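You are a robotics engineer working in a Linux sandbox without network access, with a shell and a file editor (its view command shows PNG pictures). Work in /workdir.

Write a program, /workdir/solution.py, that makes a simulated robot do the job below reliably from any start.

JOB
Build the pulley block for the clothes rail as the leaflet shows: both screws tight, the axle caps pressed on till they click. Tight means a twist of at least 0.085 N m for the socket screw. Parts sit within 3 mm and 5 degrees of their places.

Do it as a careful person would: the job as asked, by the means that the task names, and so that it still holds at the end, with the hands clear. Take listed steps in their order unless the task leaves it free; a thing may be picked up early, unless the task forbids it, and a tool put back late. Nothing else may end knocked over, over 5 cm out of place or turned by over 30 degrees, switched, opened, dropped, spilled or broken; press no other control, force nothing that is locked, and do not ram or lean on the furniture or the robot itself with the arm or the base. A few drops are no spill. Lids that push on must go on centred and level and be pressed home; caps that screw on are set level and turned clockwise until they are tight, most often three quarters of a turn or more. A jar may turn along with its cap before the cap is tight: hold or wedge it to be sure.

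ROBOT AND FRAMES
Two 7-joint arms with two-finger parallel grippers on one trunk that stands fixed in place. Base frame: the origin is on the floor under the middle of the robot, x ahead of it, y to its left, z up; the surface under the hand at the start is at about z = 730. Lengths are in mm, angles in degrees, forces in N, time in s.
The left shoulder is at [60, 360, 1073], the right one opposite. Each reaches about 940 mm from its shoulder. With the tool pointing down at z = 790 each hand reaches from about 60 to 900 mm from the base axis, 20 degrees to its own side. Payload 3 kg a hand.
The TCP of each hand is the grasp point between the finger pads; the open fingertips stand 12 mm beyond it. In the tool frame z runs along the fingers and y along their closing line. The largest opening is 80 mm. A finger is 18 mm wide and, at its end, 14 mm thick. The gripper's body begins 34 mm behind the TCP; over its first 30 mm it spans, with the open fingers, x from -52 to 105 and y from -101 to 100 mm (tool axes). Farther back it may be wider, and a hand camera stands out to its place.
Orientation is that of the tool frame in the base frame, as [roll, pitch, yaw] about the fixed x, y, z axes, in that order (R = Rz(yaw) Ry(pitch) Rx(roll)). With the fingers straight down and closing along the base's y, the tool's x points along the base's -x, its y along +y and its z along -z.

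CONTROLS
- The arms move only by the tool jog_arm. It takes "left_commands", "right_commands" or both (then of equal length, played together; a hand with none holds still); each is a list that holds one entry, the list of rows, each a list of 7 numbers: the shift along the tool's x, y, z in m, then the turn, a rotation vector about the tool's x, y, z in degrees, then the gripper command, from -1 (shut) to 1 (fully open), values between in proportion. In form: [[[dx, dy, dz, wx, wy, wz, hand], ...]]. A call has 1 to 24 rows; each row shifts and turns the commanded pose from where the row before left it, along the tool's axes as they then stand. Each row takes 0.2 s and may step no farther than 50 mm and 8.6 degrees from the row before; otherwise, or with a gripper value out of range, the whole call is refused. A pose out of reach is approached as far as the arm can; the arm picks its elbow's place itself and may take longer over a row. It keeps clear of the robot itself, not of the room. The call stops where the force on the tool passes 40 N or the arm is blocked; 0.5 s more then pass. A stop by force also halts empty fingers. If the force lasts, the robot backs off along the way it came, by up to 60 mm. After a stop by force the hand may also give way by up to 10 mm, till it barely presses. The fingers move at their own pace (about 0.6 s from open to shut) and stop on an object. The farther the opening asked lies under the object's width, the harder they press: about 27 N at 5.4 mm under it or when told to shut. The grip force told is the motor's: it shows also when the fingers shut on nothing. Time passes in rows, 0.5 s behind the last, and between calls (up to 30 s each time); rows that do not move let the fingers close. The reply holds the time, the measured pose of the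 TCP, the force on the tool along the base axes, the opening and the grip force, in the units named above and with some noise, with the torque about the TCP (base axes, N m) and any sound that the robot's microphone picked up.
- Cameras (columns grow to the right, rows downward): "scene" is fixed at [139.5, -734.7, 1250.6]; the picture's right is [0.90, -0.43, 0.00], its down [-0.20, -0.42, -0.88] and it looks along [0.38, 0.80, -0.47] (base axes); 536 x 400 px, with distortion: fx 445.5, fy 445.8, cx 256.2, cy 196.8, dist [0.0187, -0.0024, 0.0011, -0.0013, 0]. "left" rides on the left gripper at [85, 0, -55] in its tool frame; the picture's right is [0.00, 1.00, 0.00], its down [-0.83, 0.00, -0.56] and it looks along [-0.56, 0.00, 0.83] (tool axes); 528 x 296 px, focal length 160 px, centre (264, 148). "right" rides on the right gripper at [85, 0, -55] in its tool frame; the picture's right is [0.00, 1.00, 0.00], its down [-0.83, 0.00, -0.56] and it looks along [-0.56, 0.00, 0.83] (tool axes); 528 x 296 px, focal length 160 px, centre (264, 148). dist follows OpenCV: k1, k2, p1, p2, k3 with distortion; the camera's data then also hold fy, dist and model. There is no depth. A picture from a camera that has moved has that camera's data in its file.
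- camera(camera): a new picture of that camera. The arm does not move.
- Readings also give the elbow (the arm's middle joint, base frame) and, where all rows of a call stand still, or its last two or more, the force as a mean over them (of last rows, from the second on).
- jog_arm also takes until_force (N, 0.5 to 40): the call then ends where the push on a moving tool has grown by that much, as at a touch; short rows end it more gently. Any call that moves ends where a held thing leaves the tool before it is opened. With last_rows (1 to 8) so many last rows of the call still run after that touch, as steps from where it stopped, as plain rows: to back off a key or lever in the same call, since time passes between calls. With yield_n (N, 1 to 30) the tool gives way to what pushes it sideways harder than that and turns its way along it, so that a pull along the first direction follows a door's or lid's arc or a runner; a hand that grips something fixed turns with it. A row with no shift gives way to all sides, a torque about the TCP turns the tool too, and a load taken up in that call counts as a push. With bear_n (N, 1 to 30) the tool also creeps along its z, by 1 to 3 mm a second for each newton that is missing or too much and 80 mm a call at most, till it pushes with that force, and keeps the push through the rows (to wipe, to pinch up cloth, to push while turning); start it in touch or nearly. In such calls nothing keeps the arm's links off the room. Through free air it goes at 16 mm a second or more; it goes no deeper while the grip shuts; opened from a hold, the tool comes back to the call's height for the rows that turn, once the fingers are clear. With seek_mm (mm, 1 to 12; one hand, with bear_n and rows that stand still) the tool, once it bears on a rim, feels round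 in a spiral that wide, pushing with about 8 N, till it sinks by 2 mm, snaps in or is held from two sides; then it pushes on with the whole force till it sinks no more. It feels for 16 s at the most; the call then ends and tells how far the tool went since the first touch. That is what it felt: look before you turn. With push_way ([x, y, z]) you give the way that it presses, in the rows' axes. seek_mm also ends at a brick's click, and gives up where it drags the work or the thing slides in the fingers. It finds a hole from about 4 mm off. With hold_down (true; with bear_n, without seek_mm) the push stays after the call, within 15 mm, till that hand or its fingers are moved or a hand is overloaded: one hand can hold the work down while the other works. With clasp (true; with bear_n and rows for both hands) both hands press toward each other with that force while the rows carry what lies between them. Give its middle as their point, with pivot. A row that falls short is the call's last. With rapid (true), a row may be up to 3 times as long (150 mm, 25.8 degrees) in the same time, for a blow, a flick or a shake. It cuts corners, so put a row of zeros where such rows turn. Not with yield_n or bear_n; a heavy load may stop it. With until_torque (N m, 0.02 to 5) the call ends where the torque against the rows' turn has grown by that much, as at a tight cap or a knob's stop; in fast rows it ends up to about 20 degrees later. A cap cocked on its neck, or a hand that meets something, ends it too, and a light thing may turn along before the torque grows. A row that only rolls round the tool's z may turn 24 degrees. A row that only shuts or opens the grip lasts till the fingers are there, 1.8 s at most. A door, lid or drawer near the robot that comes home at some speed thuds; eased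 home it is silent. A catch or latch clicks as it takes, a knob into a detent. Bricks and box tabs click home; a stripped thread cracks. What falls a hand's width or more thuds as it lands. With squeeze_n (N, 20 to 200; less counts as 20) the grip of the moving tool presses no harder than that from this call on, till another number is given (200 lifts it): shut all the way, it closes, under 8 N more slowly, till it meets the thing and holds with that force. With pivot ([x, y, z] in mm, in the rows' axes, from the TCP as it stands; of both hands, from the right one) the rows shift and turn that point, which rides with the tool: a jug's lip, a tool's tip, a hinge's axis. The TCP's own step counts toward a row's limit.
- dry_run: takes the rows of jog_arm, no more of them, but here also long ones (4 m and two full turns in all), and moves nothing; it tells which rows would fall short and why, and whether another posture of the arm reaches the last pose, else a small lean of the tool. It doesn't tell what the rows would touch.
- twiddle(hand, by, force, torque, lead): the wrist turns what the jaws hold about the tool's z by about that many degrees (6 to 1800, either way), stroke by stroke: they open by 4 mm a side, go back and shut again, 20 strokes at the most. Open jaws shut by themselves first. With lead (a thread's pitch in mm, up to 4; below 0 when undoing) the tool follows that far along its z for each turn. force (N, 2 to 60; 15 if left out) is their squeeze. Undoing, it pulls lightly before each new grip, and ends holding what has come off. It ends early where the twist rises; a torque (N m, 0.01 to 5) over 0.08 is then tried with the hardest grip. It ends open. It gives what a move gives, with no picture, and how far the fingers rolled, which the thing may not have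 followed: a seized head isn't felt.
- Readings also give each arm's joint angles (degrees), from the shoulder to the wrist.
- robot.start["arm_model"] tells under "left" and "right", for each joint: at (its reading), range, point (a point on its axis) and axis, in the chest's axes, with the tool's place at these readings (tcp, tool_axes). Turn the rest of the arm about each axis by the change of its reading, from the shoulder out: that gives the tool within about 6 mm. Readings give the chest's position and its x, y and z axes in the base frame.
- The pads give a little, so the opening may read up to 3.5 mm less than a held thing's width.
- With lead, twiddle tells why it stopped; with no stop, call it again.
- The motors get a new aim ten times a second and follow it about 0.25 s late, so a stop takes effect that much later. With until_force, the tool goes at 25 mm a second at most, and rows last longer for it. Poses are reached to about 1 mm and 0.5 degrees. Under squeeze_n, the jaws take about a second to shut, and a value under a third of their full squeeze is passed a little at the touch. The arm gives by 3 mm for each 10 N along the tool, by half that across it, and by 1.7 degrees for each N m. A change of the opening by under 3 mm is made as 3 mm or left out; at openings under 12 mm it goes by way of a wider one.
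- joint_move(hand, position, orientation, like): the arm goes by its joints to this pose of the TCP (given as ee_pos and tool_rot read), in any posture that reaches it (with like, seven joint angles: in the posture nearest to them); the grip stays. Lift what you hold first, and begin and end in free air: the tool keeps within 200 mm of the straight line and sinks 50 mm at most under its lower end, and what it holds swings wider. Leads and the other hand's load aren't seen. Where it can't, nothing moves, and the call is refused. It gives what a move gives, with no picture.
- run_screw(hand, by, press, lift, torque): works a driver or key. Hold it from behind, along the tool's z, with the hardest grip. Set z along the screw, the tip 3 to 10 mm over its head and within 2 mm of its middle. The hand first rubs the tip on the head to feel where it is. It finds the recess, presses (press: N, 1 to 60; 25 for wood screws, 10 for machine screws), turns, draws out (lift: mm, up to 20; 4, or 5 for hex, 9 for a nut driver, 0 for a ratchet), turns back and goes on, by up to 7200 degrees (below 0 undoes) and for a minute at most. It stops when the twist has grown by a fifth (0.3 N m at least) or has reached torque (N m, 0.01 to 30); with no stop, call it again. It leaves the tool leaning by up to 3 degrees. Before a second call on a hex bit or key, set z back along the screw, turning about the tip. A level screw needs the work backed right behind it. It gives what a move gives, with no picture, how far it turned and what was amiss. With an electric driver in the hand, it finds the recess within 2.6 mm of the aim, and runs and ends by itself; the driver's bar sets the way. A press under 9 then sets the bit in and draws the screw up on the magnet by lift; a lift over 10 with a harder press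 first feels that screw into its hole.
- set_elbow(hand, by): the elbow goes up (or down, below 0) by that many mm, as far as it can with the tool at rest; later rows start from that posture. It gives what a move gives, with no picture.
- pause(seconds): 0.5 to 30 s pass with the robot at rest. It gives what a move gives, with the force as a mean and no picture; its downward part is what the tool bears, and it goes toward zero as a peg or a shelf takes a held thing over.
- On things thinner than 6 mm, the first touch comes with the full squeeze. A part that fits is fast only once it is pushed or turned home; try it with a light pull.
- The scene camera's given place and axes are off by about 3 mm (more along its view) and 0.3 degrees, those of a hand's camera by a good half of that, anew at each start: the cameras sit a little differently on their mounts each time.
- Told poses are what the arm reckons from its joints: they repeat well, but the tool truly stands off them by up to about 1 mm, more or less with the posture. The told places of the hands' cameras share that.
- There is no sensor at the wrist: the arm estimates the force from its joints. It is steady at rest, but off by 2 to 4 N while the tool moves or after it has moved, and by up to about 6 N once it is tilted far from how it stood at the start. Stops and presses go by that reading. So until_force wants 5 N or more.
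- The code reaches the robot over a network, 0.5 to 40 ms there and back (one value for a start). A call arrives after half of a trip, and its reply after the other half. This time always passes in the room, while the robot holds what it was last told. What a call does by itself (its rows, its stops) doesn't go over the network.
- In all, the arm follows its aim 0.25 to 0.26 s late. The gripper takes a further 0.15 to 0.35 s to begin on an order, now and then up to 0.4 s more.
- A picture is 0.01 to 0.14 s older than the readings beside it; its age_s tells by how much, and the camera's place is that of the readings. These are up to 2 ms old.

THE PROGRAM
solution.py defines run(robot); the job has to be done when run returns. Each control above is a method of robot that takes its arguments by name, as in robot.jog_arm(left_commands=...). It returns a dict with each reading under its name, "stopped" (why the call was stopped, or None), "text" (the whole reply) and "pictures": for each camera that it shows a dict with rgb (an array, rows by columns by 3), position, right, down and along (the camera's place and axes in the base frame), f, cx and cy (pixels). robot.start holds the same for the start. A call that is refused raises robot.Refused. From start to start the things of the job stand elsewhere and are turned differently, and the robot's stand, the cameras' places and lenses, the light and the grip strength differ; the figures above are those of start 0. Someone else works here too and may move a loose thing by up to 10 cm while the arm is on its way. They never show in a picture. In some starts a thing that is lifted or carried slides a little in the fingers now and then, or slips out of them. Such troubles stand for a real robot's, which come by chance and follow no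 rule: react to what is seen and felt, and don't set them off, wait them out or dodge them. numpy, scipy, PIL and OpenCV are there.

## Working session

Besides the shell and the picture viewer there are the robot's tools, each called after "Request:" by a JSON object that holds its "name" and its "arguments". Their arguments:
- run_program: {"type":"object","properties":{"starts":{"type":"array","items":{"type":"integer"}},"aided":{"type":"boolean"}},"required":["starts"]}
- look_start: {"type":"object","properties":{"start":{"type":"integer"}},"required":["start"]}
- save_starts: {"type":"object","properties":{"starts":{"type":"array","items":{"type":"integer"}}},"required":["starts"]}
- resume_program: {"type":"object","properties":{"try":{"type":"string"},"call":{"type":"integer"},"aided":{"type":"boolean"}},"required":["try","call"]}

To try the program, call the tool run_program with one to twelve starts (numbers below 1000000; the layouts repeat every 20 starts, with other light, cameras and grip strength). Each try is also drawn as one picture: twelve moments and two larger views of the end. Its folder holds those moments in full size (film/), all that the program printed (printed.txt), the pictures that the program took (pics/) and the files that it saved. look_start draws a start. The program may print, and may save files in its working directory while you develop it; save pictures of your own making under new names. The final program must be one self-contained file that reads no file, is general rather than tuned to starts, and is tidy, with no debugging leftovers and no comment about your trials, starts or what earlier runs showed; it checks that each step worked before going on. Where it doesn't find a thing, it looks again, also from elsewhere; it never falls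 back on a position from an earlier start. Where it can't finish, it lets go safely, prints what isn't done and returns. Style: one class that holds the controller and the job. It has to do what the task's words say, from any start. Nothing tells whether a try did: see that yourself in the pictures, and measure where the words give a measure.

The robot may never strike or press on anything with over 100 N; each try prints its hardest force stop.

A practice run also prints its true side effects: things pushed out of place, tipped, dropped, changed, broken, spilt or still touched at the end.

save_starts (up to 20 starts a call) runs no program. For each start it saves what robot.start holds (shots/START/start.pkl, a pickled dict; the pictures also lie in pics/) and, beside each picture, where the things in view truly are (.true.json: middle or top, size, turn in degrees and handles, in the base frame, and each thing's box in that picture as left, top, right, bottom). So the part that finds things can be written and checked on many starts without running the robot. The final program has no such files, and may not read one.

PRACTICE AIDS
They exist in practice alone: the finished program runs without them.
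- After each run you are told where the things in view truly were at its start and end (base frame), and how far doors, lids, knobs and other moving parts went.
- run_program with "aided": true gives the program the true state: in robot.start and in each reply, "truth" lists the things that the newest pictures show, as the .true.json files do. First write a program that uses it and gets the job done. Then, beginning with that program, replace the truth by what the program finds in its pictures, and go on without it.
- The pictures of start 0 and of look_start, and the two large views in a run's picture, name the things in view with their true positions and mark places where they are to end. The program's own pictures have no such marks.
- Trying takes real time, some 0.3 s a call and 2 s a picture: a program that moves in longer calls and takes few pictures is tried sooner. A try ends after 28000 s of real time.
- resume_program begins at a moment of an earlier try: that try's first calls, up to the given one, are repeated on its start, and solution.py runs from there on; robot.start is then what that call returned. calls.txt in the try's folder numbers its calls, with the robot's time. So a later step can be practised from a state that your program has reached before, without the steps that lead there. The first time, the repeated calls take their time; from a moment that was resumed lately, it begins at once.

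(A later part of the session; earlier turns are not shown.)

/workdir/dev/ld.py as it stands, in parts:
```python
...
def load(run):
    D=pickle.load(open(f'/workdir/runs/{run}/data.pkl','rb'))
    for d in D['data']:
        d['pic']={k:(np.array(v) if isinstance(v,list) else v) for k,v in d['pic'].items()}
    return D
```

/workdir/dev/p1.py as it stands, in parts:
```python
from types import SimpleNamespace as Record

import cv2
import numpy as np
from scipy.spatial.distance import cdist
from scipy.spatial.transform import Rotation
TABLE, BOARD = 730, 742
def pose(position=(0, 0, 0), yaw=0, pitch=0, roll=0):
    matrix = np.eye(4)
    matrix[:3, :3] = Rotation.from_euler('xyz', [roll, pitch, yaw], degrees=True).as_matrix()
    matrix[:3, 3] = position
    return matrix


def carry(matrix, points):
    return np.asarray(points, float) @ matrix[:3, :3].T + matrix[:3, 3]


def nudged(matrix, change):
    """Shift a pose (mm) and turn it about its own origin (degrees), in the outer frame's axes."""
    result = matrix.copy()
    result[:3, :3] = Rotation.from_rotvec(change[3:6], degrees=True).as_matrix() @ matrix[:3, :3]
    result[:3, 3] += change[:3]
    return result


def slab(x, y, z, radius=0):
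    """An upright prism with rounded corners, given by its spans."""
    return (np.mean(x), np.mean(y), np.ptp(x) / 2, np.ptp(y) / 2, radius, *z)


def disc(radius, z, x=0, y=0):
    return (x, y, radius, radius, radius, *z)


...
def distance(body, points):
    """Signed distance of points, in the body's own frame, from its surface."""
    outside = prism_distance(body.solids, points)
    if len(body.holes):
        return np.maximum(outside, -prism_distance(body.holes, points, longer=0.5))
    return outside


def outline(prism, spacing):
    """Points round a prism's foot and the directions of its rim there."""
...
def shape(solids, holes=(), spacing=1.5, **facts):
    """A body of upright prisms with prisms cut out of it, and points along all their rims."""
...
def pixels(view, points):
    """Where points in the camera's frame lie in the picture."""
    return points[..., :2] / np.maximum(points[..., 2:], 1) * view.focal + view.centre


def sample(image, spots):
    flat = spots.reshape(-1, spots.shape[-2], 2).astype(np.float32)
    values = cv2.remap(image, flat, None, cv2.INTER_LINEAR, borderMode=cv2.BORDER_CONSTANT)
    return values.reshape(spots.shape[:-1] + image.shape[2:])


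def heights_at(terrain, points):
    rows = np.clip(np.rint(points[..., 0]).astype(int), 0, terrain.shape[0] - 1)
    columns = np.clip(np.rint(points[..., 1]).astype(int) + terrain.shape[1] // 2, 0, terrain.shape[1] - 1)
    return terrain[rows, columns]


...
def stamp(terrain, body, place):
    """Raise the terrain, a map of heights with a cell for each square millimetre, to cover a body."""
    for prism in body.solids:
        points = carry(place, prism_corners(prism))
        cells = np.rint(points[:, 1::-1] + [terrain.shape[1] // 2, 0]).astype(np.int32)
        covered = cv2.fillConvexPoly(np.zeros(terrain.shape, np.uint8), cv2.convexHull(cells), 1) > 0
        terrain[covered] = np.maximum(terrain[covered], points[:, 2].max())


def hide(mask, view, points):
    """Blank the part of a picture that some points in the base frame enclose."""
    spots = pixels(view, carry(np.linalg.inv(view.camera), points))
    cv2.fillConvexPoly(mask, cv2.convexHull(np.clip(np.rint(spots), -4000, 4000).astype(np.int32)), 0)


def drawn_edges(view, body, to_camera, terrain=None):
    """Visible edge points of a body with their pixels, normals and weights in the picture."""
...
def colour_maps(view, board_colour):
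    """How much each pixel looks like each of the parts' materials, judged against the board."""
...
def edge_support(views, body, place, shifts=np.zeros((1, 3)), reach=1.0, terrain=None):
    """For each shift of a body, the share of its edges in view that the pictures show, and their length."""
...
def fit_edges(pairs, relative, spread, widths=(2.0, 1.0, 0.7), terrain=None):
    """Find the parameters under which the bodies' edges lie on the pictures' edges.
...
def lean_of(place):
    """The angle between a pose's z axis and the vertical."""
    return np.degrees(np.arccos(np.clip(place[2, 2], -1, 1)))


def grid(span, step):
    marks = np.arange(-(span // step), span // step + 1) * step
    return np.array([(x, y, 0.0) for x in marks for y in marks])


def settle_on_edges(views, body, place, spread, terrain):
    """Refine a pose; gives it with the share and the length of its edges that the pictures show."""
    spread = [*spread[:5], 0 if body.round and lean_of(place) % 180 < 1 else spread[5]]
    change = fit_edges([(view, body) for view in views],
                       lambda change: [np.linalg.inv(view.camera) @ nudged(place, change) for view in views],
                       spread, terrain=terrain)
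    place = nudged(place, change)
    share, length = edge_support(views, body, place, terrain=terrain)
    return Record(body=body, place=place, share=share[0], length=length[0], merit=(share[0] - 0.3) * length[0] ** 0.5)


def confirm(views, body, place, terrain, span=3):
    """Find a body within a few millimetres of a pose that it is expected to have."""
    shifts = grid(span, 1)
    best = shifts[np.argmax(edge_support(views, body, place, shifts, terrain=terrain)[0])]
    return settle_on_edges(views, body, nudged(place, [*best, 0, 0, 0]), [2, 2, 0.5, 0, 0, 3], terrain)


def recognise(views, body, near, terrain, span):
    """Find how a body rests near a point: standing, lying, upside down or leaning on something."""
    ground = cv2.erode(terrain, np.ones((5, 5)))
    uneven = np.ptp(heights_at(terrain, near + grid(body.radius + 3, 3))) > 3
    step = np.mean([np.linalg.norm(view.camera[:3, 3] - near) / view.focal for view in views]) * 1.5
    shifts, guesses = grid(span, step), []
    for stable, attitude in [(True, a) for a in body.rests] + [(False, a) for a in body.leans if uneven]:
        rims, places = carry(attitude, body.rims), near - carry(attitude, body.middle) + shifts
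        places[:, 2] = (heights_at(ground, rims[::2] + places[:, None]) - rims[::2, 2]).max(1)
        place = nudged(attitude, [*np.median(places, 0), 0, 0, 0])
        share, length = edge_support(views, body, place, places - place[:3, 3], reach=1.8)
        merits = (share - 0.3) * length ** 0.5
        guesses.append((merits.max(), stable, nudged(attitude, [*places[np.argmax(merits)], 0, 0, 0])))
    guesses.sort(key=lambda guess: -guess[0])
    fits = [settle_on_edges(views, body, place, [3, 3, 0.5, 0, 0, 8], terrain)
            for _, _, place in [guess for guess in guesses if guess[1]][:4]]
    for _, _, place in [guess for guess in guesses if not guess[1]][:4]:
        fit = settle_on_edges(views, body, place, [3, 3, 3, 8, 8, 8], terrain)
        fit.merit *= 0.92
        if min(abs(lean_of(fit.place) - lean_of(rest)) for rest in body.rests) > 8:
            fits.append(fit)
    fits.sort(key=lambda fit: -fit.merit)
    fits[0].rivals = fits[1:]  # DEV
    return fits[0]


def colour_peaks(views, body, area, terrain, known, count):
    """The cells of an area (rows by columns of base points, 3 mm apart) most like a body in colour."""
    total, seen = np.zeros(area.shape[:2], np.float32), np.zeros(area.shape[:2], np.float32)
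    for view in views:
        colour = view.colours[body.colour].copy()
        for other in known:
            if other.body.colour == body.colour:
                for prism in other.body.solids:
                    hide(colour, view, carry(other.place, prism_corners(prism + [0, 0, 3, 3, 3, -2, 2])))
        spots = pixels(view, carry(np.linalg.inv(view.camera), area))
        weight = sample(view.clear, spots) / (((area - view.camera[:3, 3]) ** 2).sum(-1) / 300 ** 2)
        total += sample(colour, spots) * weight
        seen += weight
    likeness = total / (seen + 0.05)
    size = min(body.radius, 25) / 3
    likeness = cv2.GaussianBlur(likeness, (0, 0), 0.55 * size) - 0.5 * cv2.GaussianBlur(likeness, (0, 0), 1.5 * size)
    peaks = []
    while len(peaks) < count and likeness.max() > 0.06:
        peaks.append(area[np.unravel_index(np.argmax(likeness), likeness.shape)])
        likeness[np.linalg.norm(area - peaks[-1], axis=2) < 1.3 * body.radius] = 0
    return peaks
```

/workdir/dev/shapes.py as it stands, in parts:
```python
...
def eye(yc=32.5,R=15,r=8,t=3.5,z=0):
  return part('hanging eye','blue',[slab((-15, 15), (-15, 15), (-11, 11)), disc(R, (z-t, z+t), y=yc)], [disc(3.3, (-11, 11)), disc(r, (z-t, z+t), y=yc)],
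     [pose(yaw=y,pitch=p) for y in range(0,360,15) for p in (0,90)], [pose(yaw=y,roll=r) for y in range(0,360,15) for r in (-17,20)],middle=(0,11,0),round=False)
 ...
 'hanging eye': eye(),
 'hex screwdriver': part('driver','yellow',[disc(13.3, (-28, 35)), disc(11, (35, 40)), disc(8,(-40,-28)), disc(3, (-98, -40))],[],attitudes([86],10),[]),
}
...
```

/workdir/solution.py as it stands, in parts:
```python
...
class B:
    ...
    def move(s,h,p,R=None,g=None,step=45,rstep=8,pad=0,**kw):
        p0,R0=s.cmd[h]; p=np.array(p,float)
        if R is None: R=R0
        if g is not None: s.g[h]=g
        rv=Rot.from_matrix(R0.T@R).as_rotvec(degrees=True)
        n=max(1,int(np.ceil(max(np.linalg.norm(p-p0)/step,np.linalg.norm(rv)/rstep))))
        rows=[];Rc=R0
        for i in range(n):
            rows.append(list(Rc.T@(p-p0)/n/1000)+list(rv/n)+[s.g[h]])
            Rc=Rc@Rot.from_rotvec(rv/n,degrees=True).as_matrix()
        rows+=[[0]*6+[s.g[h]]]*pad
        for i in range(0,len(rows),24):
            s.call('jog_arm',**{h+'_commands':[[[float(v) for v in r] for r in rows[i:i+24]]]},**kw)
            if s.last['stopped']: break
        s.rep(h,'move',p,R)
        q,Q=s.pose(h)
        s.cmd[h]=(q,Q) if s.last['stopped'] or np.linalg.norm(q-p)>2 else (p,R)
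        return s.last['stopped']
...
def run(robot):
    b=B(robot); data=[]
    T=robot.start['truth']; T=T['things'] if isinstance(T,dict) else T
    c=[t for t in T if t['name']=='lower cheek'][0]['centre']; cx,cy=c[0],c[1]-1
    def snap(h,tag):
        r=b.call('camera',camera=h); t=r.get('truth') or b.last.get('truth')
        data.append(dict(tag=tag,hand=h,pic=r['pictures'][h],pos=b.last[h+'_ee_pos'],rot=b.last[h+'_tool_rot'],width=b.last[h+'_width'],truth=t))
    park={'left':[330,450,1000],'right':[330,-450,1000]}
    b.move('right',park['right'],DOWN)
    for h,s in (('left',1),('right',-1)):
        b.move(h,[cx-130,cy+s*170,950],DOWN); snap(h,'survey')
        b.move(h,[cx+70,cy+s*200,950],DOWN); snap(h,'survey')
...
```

```bash
cd /workdir; python3 -c "
import pickle,numpy as np
S=pickle.load(open('shots/0/start.pkl','rb'))
print(S.keys())
for h in ('left','right'):
    m=S['arm_model'][h]; print(h,{k:v for k,v in m.items() if k!='joints'})
    for j in m.get('joints',[]): print(j)
print(S['pictures']['left'].keys())
"; grep -n -B3 -A3 " w 0\.[0-9] " runs/00[3-7]*/log.txt | cut -c1-250 | head -30; cat runs/011_start24/calls.txt | head -5; cat shots/0/pics/*left*.true.json | head -c 900
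```

```text
dict_keys(['stopped', 'text', 'clock', 'left_ee_pos', 'left_tool_rot', 'left_contact_force', 'left_moment', 'left_width', 'left_finger_force', 'left_joint angles', 'left_elbow', 'right_ee_pos', 'right_tool_rot', 'right_contact_force', 'right_moment', 'right_width', 'right_finger_force', 'right_joint angles', 'right_elbow', 'chest position', 'chest axes', 'pictures', 'arm_model'])
left {'at': [9.5, -10.57, 5.49, 145.27, 1.41, 45.3, 13.91], 'range': [[-164.0, 164.0], [-99.0, 99.0], [-164.0, 164.0], [6.0, 174.0], [-164.0, 164.0], [-33.0, 179.0], [-209.0, 119.0]], 'point': [[60.0, 360.0, 0.0], [60.0, 360.0, 0.0], [2.8, 369.6, 310.6], [81.1, 348.5, 325.7], [401.8, 267.0, 114.0], [401.8, 267.0, 114.0], [487.1, 245.9, 7.0]], 'axis': [[0.0, 0.0, -1.0], [0.1651, 0.9863, 0.0], [0.181, -0.0303, -0.983], [0.2571, 0.9662, 0.0176], [-0.6896, 0.1707, 0.7038], [0.2403, 0.9707, 0.0001], [0.0006, -0.0002, 1.0]], 'slides': [False, False, False, False, False, False, False], 'tcp': [487.1, 245.9, -93.0], 'tool_axes': [[-1.0, -0.0001, 0.0006], [-0.0001, 1.0, 0.0002], [-0.0006, 0.0002, -1.0]]}
right {'at': [15.93, -2.2, 4.36, 119.8, 0.2, 62.4, 20.22], 'range': [[-164.0, 164.0], [-99.0, 99.0], [-164.0, 164.0], [6.0, 174.0], [-164.0, 164.0], [-33.0, 179.0], [-209.0, 119.0]], 'point': [[60.0, -360.0, 0.0], [60.0, -360.0, 0.0], [48.3, -363.3, 315.8], [125.6, -334.7, 318.9], [480.8, -203.8, 214.1], [480.8, -203.8, 214.1], [563.4, -173.4, 107.1]], 'axis': [[0.0, 0.0, 1.0], [-0.2745, 0.9616, 0.0], [-0.037, -0.0105, 0.9993], [-0.3468, 0.9379, -0.0029], [0.8317, 0.3061, -0.4633], [-0.3453, 0.9385, 0.0002], [0.0, 0.0002, -1.0]], 'slides': [False, False, False, False, False, False, False], 'tcp': [563.4, -173.3, 7.1], 'tool_axes': [[-1.0, 0.0003, 0.0], [0.0003, 1.0, 0.0002], [0.0, 0.0002, -1.0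]]}
dict_keys(['position', 'right', 'down', 'along', 'f', 'cx', 'cy', 'age_s', 'rgb'])
1 1.5 s jog_arm
2 3.2 s jog_arm
3 3.3 s camera
4 4.8 s jog_arm
5 4.8 s camera
{"time_s": 0.0, "things": [{"name": "upper cheek", "centre": [573.0, 1.0, 758.0], "size": [178.0, 52.0, 12.0], "yaw": -90.0, "tilt": 0, "foot_top_z": [752.0, 764.0], "box": [93, 128, 190, 153]}, {"name": "axle", "centre": [395.0, 165.0, 769.0], "size": [10.0, 10.0, 46.0], "yaw": -90.0, "tilt": 0, "foot_top_z": [746.0, 792.0], "box": [195, 28, 210, 38]}, {"name": "flanged bush", "centre": [277.0, 128.0, 751.0], "size": [24.0, 24.0, 18.0], "yaw": 54.0, "tilt": 0, "foot_top_z": [742.0, 759.0]}, {"name": "large sheave", "centre": [606.0, 285.0, 749.0], "size": [50.0, 50.0, 15.0], "yaw": -171.0, "tilt": 0, "foot_top_z": [742.0, 757.0], "box": [270, 140, 294, 163]}, {"name": "axle", "centre": [450.0, 165.0, 769.0], "size": [10.0, 10.0, 46.0], "yaw": -90.0, "tilt": 0, "foot_top_z": [746.0, 792.0], "box": [204, 72, 217, 84]}, {"name": "flanged bush", "centre": [376.0, -12.0, 751.0], "size": [24.
```

```bash
cd /workdir/dev; cp p1.py p1_old.py; cp shapes.py shapes_old.py
cat > p_shapes.py <<'EOF'
def attitudes(leans, step=20, turn=360):
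    return [pose(yaw=yaw, pitch=lean) for lean in leans for yaw in (range(0, turn, step) if lean % 180 else [0])]


def part(name, colour, solids, holes, **facts):
    """A thing that the robot handles.

    rests and leans: how it may lie on level and on uneven ground; grip: the height on its axis at which
    it is held; width: what the fingers span there; spins: the yaws of the hand on it; turns: the yaws in
    which it fits; stands: whether it keeps upright by itself; two_ended: whether either end may be up.
    """
    usual = dict(middle=(0, 0, 0), round=True, spins=range(0, 360, 15), turns=range(0, 360, 15), stands=True, two_ended=False)
    return shape(solids, holes, name=name, colour=colour, **{**usual, **facts})


def sheave(name, colour, radius):
    return part(name, colour, [disc(radius, (5.7, 7.5)), disc(radius, (-7.5, -5.7)), disc(radius - 6, (-5.7, 5.7))],
                [disc(8.2, (-7.5, 7.5))], rests=attitudes([0]) + attitudes([90], 15, 180), leans=attitudes([15, 30, 48], 30),
                grip=1.5, width=2 * radius, two_ended=True)


PLATE = slab((-26, 26), (-87, 91), (-6, 6), 14)
AXLE_HOLES = [disc(5.2, (-6, 6), y=25), disc(5.2, (-6, 6), y=-25)]
LOWER_CHEEK = part('lower cheek', 'black', [PLATE],
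                   AXLE_HOLES + [disc(3, (-6, 2), y=71), disc(3, (-6, 2), y=-65), disc(10.5, (2, 6), y=-65),
                                 slab((-15.3, 15.3), (55.3, 87.5), (2, 6))], spacing=2, round=False)
UPPER_CHEEK = part('upper cheek', 'wood', [PLATE], AXLE_HOLES + [disc(3.3, (-6, 6), y=71), disc(3.3, (-6, 6), y=-65)],
                   rests=[pose(yaw=yaw) for yaw in range(0, 360, 4)],
                   leans=[pose(yaw=yaw, roll=roll) for yaw in range(0, 360, 8) for roll in (-12, 12)],
                   spacing=2, round=False, grip=-2, width=52, spins=(90, 270), turns=[0])
AXLE = part('axle', 'steel', [disc(5, (-23, 23))], [], rests=attitudes([90], 10, 180), leans=attitudes([70], 15),
            grip=10, width=10, stands=False, two_ended=True)
SCREW = part('socket screw', 'steel', [disc(3, (-23, 17)), disc(5, (17, 23))], [disc(2.6, (19, 23))],
             rests=attitudes([87], 10), leans=attitudes([70, 108], 15), grip=22, width=10, stands=False)
BUSH = part('flanged bush', 'yellow', [disc(12, (-8.75, -6.75)), disc(8, (-6.75, 8.75))], [disc(5.2, (-8.75, 8.75))],
            rests=attitudes([0, 104, 180]), leans=attitudes([20, 40, 75, 140], 30), grip=2.25, width=16)
LARGE_SHEAVE = sheave('large sheave', 'white', 25)
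SMALL_SHEAVE = sheave('small sheave', 'red', 20)
SPACER = part('spacer', 'blue', [disc(9.8, (-11, 11))], [disc(3.3, (-11, 11))], rests=attitudes([0]) + attitudes([90], 15, 180),
              leans=attitudes([25, 60], 30), grip=5, width=19.6, two_ended=True)
CAP = part('axle cap', 'black', [disc(9.3, (-6.5, 4.5)), disc(8, (4.5, 6.5))], [disc(5, (-6.5, 3))],
           rests=attitudes([0, 90, 180]), leans=attitudes([30, 60, 120, 150], 30), grip=2, width=18.6)
EYE = part('hanging eye', 'blue', [slab((-15, 15), (-15, 15), (-11, 11)), disc(15, (-3.5, 3.5), y=32.5)],
           [disc(3.3, (-11, 11)), disc(8, (-3.5, 3.5), y=32.5)],
           rests=[pose(yaw=yaw, pitch=pitch) for yaw in range(0, 360, 15) for pitch in (0, 90)],
           leans=[pose(yaw=yaw, roll=roll) for yaw in range(0, 360, 15) for roll in (-17, 20)],
           middle=(0, 11, 0), round=False, grip=6, width=30, spins=range(0, 360, 90), turns=[0])
DRIVER = part('hex screwdriver', 'yellow', [disc(13.3, (-28, 35)), disc(11, (35, 40)), disc(8, (-40, -28)), disc(3, (-98, -40))], [],
              rests=attitudes([86], 10), leans=attitudes([72, 100], 10), grip=10, width=27, spins=np.arange(22.5, 360, 45), stands=False)
DRIVER_TIP = (0, 0, -98)

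# The bench's frame has its origin on the floor under the middle between the lower cheek's axle holes.
FIXTURES = Record(solids=np.array(
    [slab((-215, 155), (-289, 291), (TABLE, BOARD)),
     slab((-39, 39), (-45, 46), (BOARD, 748)), slab((-9, 9), (-96, 100), (BOARD, 748)), slab((82, 114), (-72, 75), (BOARD, 752)),
     slab((-95, -10), (153, 179), (BOARD, 762)), slab((-45, 35), (-177, -151), (BOARD, 762)), slab((50, 80), (-269, -239), (BOARD, 790))]
    + [slab((178 + (z - TABLE) / 2, 330), (-340, 340), (z, z + 5)) for z in range(TABLE, 995, 5)]))
CHEEKS = [(LOWER_CHEEK, (0, 0, 748)), (UPPER_CHEEK, (98, 0, 758))]
RACKED = [(AXLE, (-25, 166, 769)), (AXLE, (-80, 166, 769)), (SCREW, (-30, -164, 769)), (SCREW, (20, -164, 769)), (DRIVER, (65, -254, 844))]
LOOSE = [EYE, LARGE_SHEAVE, SMALL_SHEAVE, SPACER, BUSH, BUSH, CAP, CAP]
STACK = [(AXLE, (0, 25, 769)), (AXLE, (0, -25, 769)), (BUSH, (0, 25, 762.75)), (BUSH, (0, -25, 762.75)),
         (LARGE_SHEAVE, (0, 25, 763.5)), (SMALL_SHEAVE, (0, -25, 763.5)), (EYE, (0, 71, 761)), (SPACER, (0, -65, 761)),
         (UPPER_CHEEK, (0, 0, 778))]
SCREW_SEATS = [(0, 71, 772.5), (0, -65, 772.5)]
CAP_SEATS = [(0, 25, 792), (0, -25, 792)]
TIGHT_HEAD = 790
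EOF
cat > p_hand.py <<'EOF'
SIDES = {'left': 1, 'right': -1}
DOWN = np.diag([-1.0, 1, -1, 1])
CAMERA_IN_HAND = (85, 0, -55)


def tool_pose(position, yaw=0, pitch=0, roll=0):
    """The pose of a hand. Without turns it points down with its camera toward the robot; pitch raises the camera."""
    return pose(position, yaw, pitch, roll) @ DOWN


def raised(place, height):
    return nudged(place, [0, 0, height, 0, 0, 0])


def reach_to(hand, point):
    return np.hypot(point[0] - 60, point[1] - 360 * SIDES[hand])


def easy_yaw(hand, point):
    """The yaw at a point that leaves the wrist in the middle of its range."""
    return np.degrees(np.arctan2(point[1] - 360 * SIDES[hand], point[0] - 60)) - 45 * SIDES[hand]


def tool_angles(hand, tool):
    """Yaw, pitch and roll of a hand, the yaw counted on through the wrist's range."""
    roll, pitch, yaw = Rotation.from_matrix((tool @ DOWN)[:3, :3]).as_euler('xyz', degrees=True)
    easy = easy_yaw(hand, tool[:3, 3])
    return np.array([easy + (yaw - easy + 180) % 360 - 180, pitch, roll])


def box_points(x, y, z, spacing):
    axes = [np.linspace(low, high, int(np.ceil((high - low) / spacing)) + 1) for low, high in (x, y, z)]
    points = np.stack(np.meshgrid(*axes), -1).reshape(-1, 3)
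    return points[((points == points.min(0)) | (points == points.max(0))).any(1)]


GRIPPER = np.vstack([box_points((-25, 25), (-104, 104), (-110, -32), 9), box_points((-54, -20), (-27, 27), (-82, -42), 8),
                     box_points((20, 108), (-20, 20), (-102, -46), 8), box_points((-36, 36), (-94, 94), (-152, -106), 12),
                     *(outline(disc(radius, (z, z)), 12)[0] for radius, z in
                       [(48, -98), (48, -125), (48, -150), (48, -175), (110, -190), (110, -230), (110, -270)])])


def hand_points(shut, opened):
    """Points all over a hand whose fingers travel between two openings."""
    finger = np.vstack([box_points((-9, 9), (shut / 2, opened / 2 + 14), (-10, 12), 4),
                        box_points((-11, 11), (shut / 2, opened / 2 + 26), (-34, -10), 6)])
    return np.vstack([GRIPPER, finger, finger * [1, -1, 1]])


def clearance(terrain, points, place):
    """How far the points of something at a pose are above the terrain."""
    points = carry(place, points)
    return (points[:, 2] - heights_at(terrain, points)).min()


def widened(terrain, margin):
    return cv2.dilate(terrain, np.ones((2 * margin + 1, 2 * margin + 1)))
EOF
cat > p2.py <<'EOF'
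class PulleyBuilder:
    """Finds the parts with the hand cameras and puts the pulley block together, one hand at a time.

    A thing is a record of its body, its place (None while it is held or missing), the point where it
    was last known to be and the seats where it may stand. A RuntimeError is a snag: the step is tried again.
    """

    ATTEMPTS = 10
    REACH = 780
    SURVEY = [(-130, 170, 950), (70, 200, 950), (-40, 340, 960)]
    WIDER_SURVEY = [(-130, 40, 900), (-130, 400, 920), (40, 60, 920), (130, 420, 940)]

    def __init__(self, robot):
        self.robot = robot
        self.reading = robot.start
        self.hand = 'left'
        self.opening = {hand: 80 for hand in SIDES}
        self.mount = {hand: np.eye(4) for hand in SIDES}
        self.board_colour = {}
        self.frames = {}
        self.ground = np.full((1100, 1400), TABLE, np.float32)
        self.things = []
        self.held = None
        self.snapped = False
        self.chance = np.random.default_rng(0)

    # The job

    def build(self):
        steps = [('find the bench and the parts', self.prepare)]
        steps += [(f'fit the {body.name}', self.fit, body, seat) for body, seat in STACK]
        for seat in SCREW_SEATS:
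            steps += [('insert a screw', self.fit, SCREW, seat), ('run a screw in', self.run_in, seat)]
        steps += [('tighten a screw', self.tighten, seat) for seat in SCREW_SEATS]
        steps += [('put the screwdriver back', self.return_driver)]
        for seat in CAP_SEATS:
            steps += [('set an axle cap on', self.fit, CAP, seat), ('press an axle cap home', self.press, seat)]
        while steps and self.persist(*steps[0]):
            steps.pop(0)
        self.persist('put down what the hand holds', self.let_go)
        self.persist('take the hands away', self.park)
        print('Not done: ' + '; '.join(step[0] for step in steps) if steps else 'The pulley block is built.')

    def persist(self, title, step, *arguments):
        """Try a step until it works; tells whether it did."""
        for self.attempt in range(self.ATTEMPTS):
            try:
                step(*arguments)
                return True
            except (RuntimeError, self.robot.Refused) as snag:
                print(f'Trying to {title}: {snag}')
        return False

    def prepare(self):
        self.use('right')
        self.find_bench()
        views = self.calibrate()
        self.use('left')
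        views += self.calibrate()
        self.ground[:] = TABLE
        self.furnish(self.frames['left'])
        self.spot_loose_parts(views)

    def fit(self, body, seat):
        """Bring a part of this kind to its seat in the block."""
        self.let_go()
        spare = [thing for thing in self.things if thing.body is body and not thing.fitted]
        thing = min(spare, key=lambda thing: (not thing.begun, np.linalg.norm(thing.near - self.tool()[:3, 3])))
        thing.begun = True
        thing.seats = [seat] + [thing.home] * (thing.home is not None)
        if not self.fetch(thing, seat):
            return
        self.insert(self.held.target)
        self.release()
        self.check_seated(thing, seat)

    def fetch(self, thing, seat):
        """Take a thing so that it can go into a seat, first righting it where needed. False if it sits there already."""
        for _ in range(5):
            views = self.find(thing, seat)
            if thing.seat == seat and seat != thing.home:
                thing.fitted = True
                return False
            if lean_of(thing.place) < 5 and self.take(thing, self.ways_into(thing, seat, 0), views):
                return True
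            if thing.level and not thing.body.stands and self.take(thing, self.ways_into(thing, thing.home, 8), views):
                self.insert(self.held.target)
                self.release()
            elif self.take(thing, self.ways_aside(thing), views):
                self.set_down(self.held.target)
            else:
                raise RuntimeError(f'the hand finds no room at the {thing.body.name}')
        raise RuntimeError(f'the {thing.body.name} does not come to stand upright')

    def check_seated(self, thing, seat):
        place = self.frame() @ pose(seat)
        self.travel(raised(self.tool(), 25))
        fit = confirm([self.picture()], thing.body, place, self.terrain(thing))
        if fit.share < 0.35 or np.linalg.norm(fit.place[:3, 3] - place[:3, 3]) > 2.5:
            self.find(thing, seat)
            if thing.seat != seat:
                raise RuntimeError(f'the {thing.body.name} is not in its seat')
        thing.place, thing.fitted = place, seat != thing.home

    def run_in(self, seat):
        """Turn a screw in with the fingertips, in strokes of two thirds of a turn, till it meets the cheek."""
        point = carry(self.frame(), [*seat[:2], TIGHT_HEAD + 8])
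        start = tool_pose(point, easy_yaw(self.hand, point) + 120)
        self.travel(start, 20)
        self.descend(start)
        turn = np.array([0, 0, 24 / 360, 0, 0, 24])
        stroke = [[0] * 7] + [[*turn, 0]] * 10 + [[0] * 6 + [20]] + [[*-turn, 20]] * 10
        for _ in range(10):
            if self.jog(stroke):
                raise RuntimeError('the hand was stopped in a stroke')

    def tighten(self, seat):
        """Set the driver into a screw and turn till the twist is well over what is asked."""
        driver = next(thing for thing in self.things if thing.body is DRIVER)
        if not self.held:
            self.fetch(driver, driver.home)
        head = carry(self.frame(), [*seat[:2], TIGHT_HEAD])
        hold = self.held.hold
        start = tool_pose(head, easy_yaw(self.hand, head) + 130)
        start[:3, 3] += head - carry(start @ hold, DRIVER_TIP)
        stroke = hold @ pose(yaw=-12) @ np.linalg.inv(hold)
        self.travel(start)
        self.settle(start)
        self.move(self.tool() @ stroke, rest=3)
        idle, width, twists = self.read('moment')[2], self.read('width'), [0]
        self.move(raised(start @ stroke, -5), stride=2, until_force=6)
        for count in range(21):
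            self.move(self.tool() @ stroke, rest=3, bear_n=8)
            twists.append(self.read('moment')[2] - idle)
            depth = head[2] - carry(self.tool() @ hold, DRIVER_TIP)[2]
            if depth > 1.5 and (np.mean(twists[-2:]) > 0.28 or self.read('width') > width + 0.7):
                self.move(self.tool() @ hold @ pose(yaw=6) @ np.linalg.inv(hold), rest=1)
                return
            if count == 7 and depth < 1.5:
                self.jog([[0] * 7] * 3, bear_n=8, seek_mm=4)
        raise RuntimeError('the screw is not tight yet')

    def return_driver(self):
        driver = next(thing for thing in self.things if thing.body is DRIVER)
        if not self.held:
            self.fetch(driver, driver.home)
        self.insert(self.held.origin)
        self.release()
        self.check_seated(driver, driver.home)

    def press(self, seat):
        """Press a cap home with the shut fingers."""
        point = carry(self.frame(), seat) + [0, 0, 17]
        home = tool_pose(point, tool_angles(self.hand, self.tool())[0])
        self.travel(home, 0)
        self.settle(home)
        self.snapped = False
        self.move(raised(home, -3), stride=3, until_force=6)
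        self.move(raised(home, -12), stride=0.6, until_force=20 if self.attempt == 0 else 28)
        if not self.snapped and (self.attempt == 0 or self.tool()[2, 3] > point[2] + 1.5):
            raise RuntimeError('the cap did not click')

    def let_go(self):
        """Put what the hand holds on a free spot, or back where it stood."""
        if self.held:
            if self.held.thing.home is not None and lean_of(self.held.origin) < 5 and self.attempt < 3:
                self.insert(self.held.origin)
                self.release()
            else:
                self.set_down(self.ways_down(self.held)[0].target)

    # Handling

    def take(self, thing, ways, views):
        """Grip a thing in the first of some ways that the arm can go; tells whether there was one."""
        way = next((way for way in ways[:12] if self.can_go([way.tool, way.target @ np.linalg.inv(way.hold)])), None)
        if way is None:
            return False
        body, terrain = thing.body, self.terrain(thing)
        self.travel(way.tool, way.opening)
        view = self.picture()
        last = confirm([view], body, thing.place, terrain)
        if last.share < 0.3 or np.linalg.norm(last.place[:3, 3] - thing.place[:3, 3]) > 3:
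            raise RuntimeError(f'the {body.name} is no longer where it was')
        shift = confirm(views + [view], body, thing.place, terrain, span=1).place[:3, 3] - thing.place[:3, 3]
        tool = nudged(way.tool, [*shift[:2], 0, 0, 0, 0])
        self.descend(tool)
        self.set_fingers(0)
        width = self.read('width')
        if width < 3 or (lean_of(thing.place) < 5 and way.width == body.width and not -4 < width - body.width < 1.5):
            self.set_fingers(way.opening)
            raise RuntimeError(f'the fingers closed to {width:.0f} mm on the {body.name}')
        miss = np.linalg.inv(self.tool()) @ tool
        hold = pose(miss[:3, 3] * [1, 0, 1], pitch=np.degrees(miss[0, 2])) @ way.hold
        self.held = Record(thing=thing, hold=hold, width=width, opening=way.opening, target=way.target, origin=tool @ way.hold)
        thing.place = thing.seat = None
        return True

    def insert(self, target):
        """Lower the held thing into a seat; where it lands on a rim, feel for the way in."""
        tool = target @ np.linalg.inv(self.held.hold)
        self.travel(tool)
        self.settle(tool)
        for force, feel in (6, False), (9, False), (9, True):
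            if feel:
                self.jog([[0] * 7] * 3, bear_n=10, seek_mm=4)
                tool[:2, 3] = self.tool()[:2, 3]
            self.move(raised(tool, -2), stride=3, until_force=force)
            if self.tool()[2, 3] < tool[2, 3] + 1.8:
                return
        raise RuntimeError(f'the {self.held.thing.body.name} stays {self.tool()[2, 3] - tool[2, 3]:.0f} mm above its seat')

    def set_down(self, target):
        tool = target @ np.linalg.inv(self.held.hold)
        self.travel(tool)
        self.move(tool, stride=3, until_force=6)
        self.release()

    def release(self):
        held, self.held = self.held, None
        held.thing.place = self.tool() @ held.hold
        held.thing.near = carry(held.thing.place, held.thing.body.middle)
        self.set_fingers(min(80, held.width + 10))

    def descend(self, tool):
        self.settle(tool)
        for force in 7, 11:
            self.move(tool, stride=4, until_force=force)
            if self.tool()[2, 3] < tool[2, 3] + 1.5:
                return
        raise RuntimeError('the hand met something on its way down')

    # Planning

    def strain(self, tool):
        """How awkward a pose is for the arm; infinite where it is out of range."""
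        yaw, pitch, roll = tool_angles(self.hand, tool)
        turn = abs(yaw - easy_yaw(self.hand, tool[:3, 3]))
        if turn > 145 or abs(roll) > 20 or not -40 < pitch < 72 or reach_to(self.hand, tool[:3, 3]) > self.REACH:
            return np.inf
        return 0.03 * turn + 0.2 * max(0, turn - 110) + 0.5 * abs(pitch) + abs(roll) + self.attempt * 3 * self.chance.random()

    def grips(self, thing):
        """The ways to grip a thing where it lies, the best first."""
        body, terrain, found = thing.body, self.terrain(thing), []
        near, roomy = widened(terrain, 3), widened(terrain, 9)
        upright = lean_of(thing.place) < 45
        ends = [thing.place] + [thing.place @ pose(pitch=180)] * (body.two_ended and not upright)
        height = body.grip if upright else 0 if body.stands else body.solids[:, 6].max() - 6
        spare = 2.5 + 0.8 * (body.solids[:, 6].max() - height) * upright
        spins = body.spins if upright or not body.round else range(0, 360, 15)
        for place, spin, tilt in itertools.product(ends, spins, range(-180, 180, 5)):
            tool = place @ tool_pose((0, 0, height), spin, tilt)
            if tool[2, 2] > -0.5 or self.strain(tool) == np.inf:
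                continue
            slant = np.clip(tool_angles(self.hand, tool)[1] / 20, -1, 1)
            across = carry(np.linalg.inv(tool) @ place, body.rims)[:, 1]
            tool = tool @ pose((4.5 * slant, (across.min() + across.max()) / 2, -5 - 2.5 * abs(slant)))
            width = body.width if body.round else round(np.ptp(across))
            opening = min(80, np.ptp(across) + 14)
            points = hand_points(width, opening)
            rise = max(0, 1 - clearance(near, points, tool))
            tool = raised(tool, rise)
            hold = np.linalg.inv(tool) @ place
            if rise <= spare and distance(body, carry(np.linalg.inv(hold), GRIPPER)).min() > 1:
                cost = self.strain(tool) + 3 * rise + 20 * (clearance(roomy, points, tool) < 0)
                found.append(Record(cost=cost, thing=thing, tool=tool, hold=hold, width=width, opening=opening))
        return sorted(found, key=lambda grip: grip.cost)

    def ways_into(self, thing, seat, slack):
        """The ways to bring a thing straight into a seat, or to within a slack above it, the best first."""
        terrain, ways = self.terrain(thing), []
        near, roomy = widened(terrain, 3), widened(terrain, 9)
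        for grip in self.grips(thing)[:40]:
            points = hand_points(grip.width, grip.width + 10)
            for turn in thing.body.turns:
                target = self.frame() @ pose(seat, turn)
                tool = target @ np.linalg.inv(grip.hold)
                cost = self.strain(tool)
                rise = np.inf if cost == np.inf else max(0, 0.5 - clearance(near, points, tool))
                if rise <= slack:
                    swing = abs(tool_angles(self.hand, tool)[0] - tool_angles(self.hand, grip.tool)[0])
                    cost += grip.cost + 0.03 * swing + rise + 20 * (clearance(roomy, points, raised(tool, rise)) < 0)
                    ways.append(Record(**{**vars(grip), 'cost': cost, 'target': raised(target, rise)}))
        return sorted(ways, key=lambda way: way.cost)

    def ways_aside(self, thing):
        """The ways to move a thing to a free spot and to turn it toward how it should stand, the best first."""
        grips = self.grips(thing)
        wanted = 0 if thing.body.stands else 88
        grips.sort(key=lambda grip: 0.2 * grip.cost + min(abs(lean_of(tool_pose((0, 0, 0), 0, pitch) @ grip.hold) - wanted)
                                                          for pitch in range(-30, 51, 5)))
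        return sorted((way for grip in grips[:6] for way in self.ways_down(grip)[:3]), key=lambda way: way.cost)

    def ways_down(self, grip):
        """The ways to set a thing down on a free spot of the board in a given grip, the best first."""
        body, terrain, ways = grip.thing.body, self.terrain(grip.thing), []
        room = distance_transform_edt(terrain[::4, ::4] == BOARD).repeat(4, 0).repeat(4, 1) * 4
        spots = carry(self.frame(), grid(280, 20))
        spots = spots[[max(reach_to(hand, spot) for hand in SIDES) < self.REACH and spot[0] > 330 for spot in spots]]
        costs = np.linalg.norm(spots - grip.thing.near, axis=1) - 20 * np.minimum(heights_at(room, spots), body.radius + 45)
        spot, near = spots[np.argmin(costs)], widened(terrain, 6)
        points = hand_points(grip.width, grip.width + 10)
        for turn, pitch in itertools.product(range(-135, 136, 15), range(-35, 56, 5)):
            tool = tool_pose(spot, easy_yaw(self.hand, spot) + turn, pitch)
            tool[:2, 3] += spot[:2] - carry(tool @ grip.hold, body.middle)[:2]
            tool = raised(tool, -clearance(terrain, body.rims, tool @ grip.hold))
            drop = max(0, 0.5 - clearance(near, points, tool))
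            target = raised(tool, drop) @ grip.hold
            cost = abs(lean_of(target) - (0 if body.stands else 88)) + 1.5 * drop + 0.05 * abs(abs(turn) - 90) + 0.1 * self.strain(tool)
            ways.append(Record(**{**vars(grip), 'cost': cost + 0.2 * getattr(grip, 'cost', 0), 'target': target}))
        return sorted(ways, key=lambda way: way.cost)

    # Seeing

    def frame(self):
        return self.frames[self.hand]

    def terrain(self, without=None):
        terrain = self.ground.copy()
        for thing in self.things:
            if thing is not without and thing.place is not None:
                stamp(terrain, thing.body, thing.place)
        return terrain

    def picture(self):
        shot = self.robot.camera(camera=self.hand)['pictures'][self.hand]
        return hand_view(shot, self.tool(), self.read('width'), self.mount[self.hand], self.board_colour.get(self.hand))

    def find_bench(self):
        for point in (400, -60, 1030), (520, -200, 1060), (520, 60, 1060), (330, -100, 950):
            self.travel(tool_pose(point))
            frame = match_bench(self.picture())
            if frame is not None:
                self.frames = {hand: frame for hand in SIDES}
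                self.furnish(frame)
                return
        raise RuntimeError('the two cheeks are not to be seen')

    def furnish(self, frame):
        """Enter the fixtures and all the things that the job begins with."""
        stamp(self.ground, FIXTURES, frame)
        self.things = [Record(body=body, home=home, seats=[home], seat=None, fitted=body is LOWER_CHEEK, begun=False,
                              place=frame @ pose(home), near=carry(frame, home)) for body, home in CHEEKS + RACKED]
        self.things += [Record(body=body, home=None, seats=[], seat=None, fitted=False, begun=False,
                               place=None, near=carry(frame, (-100, 0, BOARD))) for body in LOOSE]

    def survey(self, stations):
        views = []
        for x, y, z in stations:
            self.travel(tool_pose(carry(self.frame(), (x, y * SIDES[self.hand], z))))
            views.append(self.picture())
        return views

    def calibrate(self):
        """Learn how the camera sits on the hand and where this arm finds the bench; gives the pictures of the table."""
        side, frame = SIDES[self.hand], self.frame()
        views = self.survey(self.SURVEY[::-1])
        for yaw, x in (70 * side, 49), (0, 85), (-90 * side, 49):
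            self.travel(tool_pose(carry(frame, (x, 0, 830)), yaw))
            views.append(self.picture())
        self.mount[self.hand], frame = fit_mount(views, frame)
        board = carry(frame, grid(280, 10) * [0.5, 1, 1] + [0, 0, BOARD])
        self.board_colour[self.hand] = colour_of(views[:3], board)
        for view in views:
            view.camera = view.told @ self.mount[self.hand]
            view.colours = colour_maps(view, self.board_colour[self.hand])
        if edge_support(views[3:], UPPER_CHEEK, frame @ pose(CHEEKS[1][1]))[0] < 0.2:
            raise RuntimeError('the pictures of the cheeks do not agree')
        self.frames[self.hand] = frame
        return views[:3]

    def candidates(self, views, body, count):
        """Fits of a body to what the pictures show on the table beside the known things, the best first."""
        terrain, fits = self.terrain(), []
        known = [thing for thing in self.things if thing.place is not None]
        xs, ys = np.meshgrid(np.arange(-228, 260, 3.0), np.arange(-540, 541, 3.0), indexing='ij')
        area = carry(self.frame(), np.stack([xs, ys, 0 * xs], -1))
        area[..., 2] = cv2.erode(heights_at(terrain, area), np.ones((13, 13))) + 8
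        for peak in colour_peaks(views, body, area, known, count):
            fit = recognise(best_views(views, peak)[:2], body, peak, terrain, 8)
            if fit.share > 0.35 and all(np.linalg.norm(fit.place[:3, 3] - other.place[:3, 3]) > 12 for other in known):
                fits.append(fit)
        fits.sort(key=lambda fit: -fit.merit)
        return [fit for index, fit in enumerate(fits)
                if all(np.linalg.norm(fit.place[:3, 3] - other.place[:3, 3]) > 12 for other in fits[:index])]

    def spot_loose_parts(self, views):
        things = [thing for thing in self.things if thing.home is None and not thing.fitted]
        for thing in things:
            thing.place = None
        for body in {thing.body.name: thing.body for thing in things}.values():
            alike = [thing for thing in things if thing.body is body]
            for thing, fit in zip(alike, self.candidates(views, body, len(alike) + 3)):
                thing.place, thing.near = fit.place, carry(fit.place, body.middle)

    def find(self, thing, seat):
        """Look closely at a thing where it was last; failing that, search the table for it. Gives the close pictures."""
        views = self.inspect(thing, thing.near, seat)
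        if thing.place is not None:
            return views
        for stations in [], self.SURVEY, self.WIDER_SURVEY:
            for hand in sorted(SIDES, key=lambda hand: hand != self.hand) if stations else []:
                self.use(hand)
                views += self.survey(stations)
            for fit in self.candidates(views, thing.body, 6)[:3 if stations else 1]:
                close = self.inspect(thing, carry(fit.place, thing.body.middle), seat)
                if thing.place is not None:
                    return close
        raise RuntimeError(f'the {thing.body.name} is not to be found')

    def inspect(self, thing, point, seat):
        """Look at a point from two sides and set the thing's place by that, or to None if it is not there."""
        body, goal = thing.body, carry(self.frame(), seat)
        self.use(min(SIDES, key=lambda hand: reach_to(hand, point) - 40 * (hand == self.hand)
                     + 1000 * (reach_to(hand, goal) > self.REACH - 10) + 2000 * (reach_to(hand, point) > self.REACH - 10)))
        views = self.look_round(thing, point)
        terrain, fits = self.terrain(thing), []
        for seat in thing.seats:
            place = self.frame() @ pose(seat)
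            if np.linalg.norm((place[:3, 3] - point)[:2]) < 30:
                fits.append(confirm(views, body, place, terrain))
                fits[-1].seat = seat
        if not any(fit.share > 0.5 for fit in fits):
            fits.append(recognise(views, body, point, terrain, 10))
        fit = max(fits, key=lambda fit: fit.merit)
        thing.place = thing.seat = None
        if fit.share > 0.42 and fit.merit > 1.5:
            thing.place, thing.near, thing.seat, thing.level = fit.place, carry(fit.place, body.middle), fit.seat, fit.level
        return views

    def look_round(self, thing, point):
        terrain, stations, views = self.terrain(thing), [], []
        roomy, points = self.airway(), hand_points(0, self.opening[self.hand])
        for yaw in easy_yaw(self.hand, point) + np.arange(-135, 136, 15):
            tool = tool_pose(point + [0, 0, 30 + min(thing.body.radius, 60)], yaw) @ pose((-35, 0, 0))
            tool = raised(tool, max(0, -clearance(roomy, points, tool)))
            ray = np.linspace(point, carry(tool, CAMERA_IN_HAND), 60)[8:]
            hidden = (heights_at(terrain, ray) > ray[:, 2] + 5).any()
            stations.append((yaw, tool, tool[2, 3] + 200 * hidden + self.strain(tool)))
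        now = tool_angles(self.hand, self.tool())[0]
        pairs = [pair for pair in itertools.permutations(stations, 2) if 70 < abs(pair[0][0] - pair[1][0]) < 95]
        for _, tool, _ in min(pairs, key=lambda pair: pair[0][2] + pair[1][2] + 0.05 * abs(pair[0][0] - now)):
            self.travel(tool)
            views.append(self.picture())
        return views

    # Moving

    def read(self, name):
        return self.reading[f'{self.hand}_{name}']

    def tool(self):
        return pose(self.read('ee_pos'), *self.read('tool_rot')[::-1])

    def use(self, hand):
        if hand != self.hand:
            self.park()
            self.hand = hand

    def park(self):
        self.travel(tool_pose((330, 450 * SIDES[self.hand], 1000)))

    def airway(self):
        """The heights over which the hand and its load travel."""
        return np.maximum(widened(self.terrain(), 12), BOARD + 22) + 10

    def course(self, start, end, spacing):
        """Poses on the straight way between two poses, spacing mm or a quarter as many degrees apart."""
        ends = np.array([[*tool[:3, 3], *tool_angles(self.hand, tool)] for tool in (start, end)])
        change = ends[1] - ends[0]
        count = int(max(np.linalg.norm(change[:3]), 4.1 * np.linalg.norm(change[3:])) / spacing) + 1
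        return [tool_pose(values[:3], *values[3:]) for values in np.linspace(*ends, count + 1)]

    def travel(self, target, opening=None):
        """Go to a pose, or to the lowest clear point above it, passing just over what stands in the way."""
        opening = self.opening[self.hand] if opening is None else opening
        airway, points = self.airway(), hand_points(0, max(opening, self.read('width')))
        if self.held:
            points = np.vstack([points, carry(self.held.hold, self.held.thing.body.rims)])
        path = [raised(tool, max(0, -clearance(airway, points, tool))) for tool in self.course(self.tool(), target, 16)]
        target = path[-1]
        heights = maximum_filter1d([tool[2, 3] for tool in path], 5)
        heights = np.minimum(np.maximum.accumulate(heights), np.maximum.accumulate(heights[::-1])[::-1])
        path = [raised(tool, height - tool[2, 3]) for tool, height in zip(path, heights)]
        for _ in range(2):
            if self.tool()[2, 3] < heights[0] - 4:
                self.move(path[0])
        self.opening[self.hand] = opening
        stopped = self.jog(self.rows_through(path[2:-1:2] + [path[-1], target], 45) + [[0] * 6 + [opening]])
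        if stopped or np.linalg.norm(self.tool()[:3, 3] - target[:3, 3]) > 15:
            raise RuntimeError(f'the {self.hand} hand did not get through')

    def settle(self, tool):
        """Bring the hand exactly above a pose."""
        for _ in range(3):
            above = raised(tool, self.tool()[2, 3] - tool[2, 3])
            miss = np.linalg.inv(self.tool()) @ above
            if np.linalg.norm(miss[:3, 3]) < 0.5 and Rotation.from_matrix(miss[:3, :3]).magnitude() < np.radians(0.4):
                return
            self.move(above)

    def move(self, target, stride=30, rest=0, **options):
        return self.jog(self.rows_through([target], stride) + [[0] * 6 + [self.opening[self.hand]]] * rest, **options)

    def set_fingers(self, opening):
        self.opening[self.hand] = opening
        self.jog([[0] * 6 + [opening]] * 2)

    def rows_through(self, path, stride, swing=8):
        """Rows of a shift (mm), a turn (degrees) and an opening (mm) that lead from here through some poses."""
        rows = []
        for start, end in zip([self.tool()] + path, path):
            step = np.linalg.inv(start) @ end
            turn = Rotation.from_matrix(step[:3, :3]).as_rotvec(degrees=True)
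            count = int(max(np.linalg.norm(step[:3, 3]) / stride, np.linalg.norm(turn) / swing)) + 1
            for index in range(count):
                shift = Rotation.from_rotvec(-turn * index / count, degrees=True).apply(step[:3, 3])
                rows.append([*shift / count, *turn / count, self.opening[self.hand]])
        return rows

    def commands(self, rows):
        scaled = np.array(rows) / [1000, 1000, 1000, 1, 1, 1, 40] - [0, 0, 0, 0, 0, 0, 1]
        return {f'{self.hand}_commands': [scaled.tolist()]}

    def can_go(self, poses):
        path = [tool for start, end in zip([self.tool()] + poses, poses) for tool in self.course(start, end, 300)[1:]]
        reply = self.robot.dry_run(**self.commands(self.rows_through(path, 1000, 180)))
        return True

    def jog(self, rows, **options):
        """Play rows; tells whether something stopped them."""
        for first in range(0, len(rows), 24):
            self.reading = self.robot.jog_arm(**self.commands(rows[first:first + 24]), **options)
            self.snapped |= 'heard' in self.reading['text'] and 'snap' in self.reading['text']
            if self.held and self.read('width') < 3:
                held, self.held = self.held, None
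                held.thing.near = carry(self.tool() @ held.hold, held.thing.body.middle)
                held.thing.near[2] = heights_at(self.terrain(), held.thing.near) + 8
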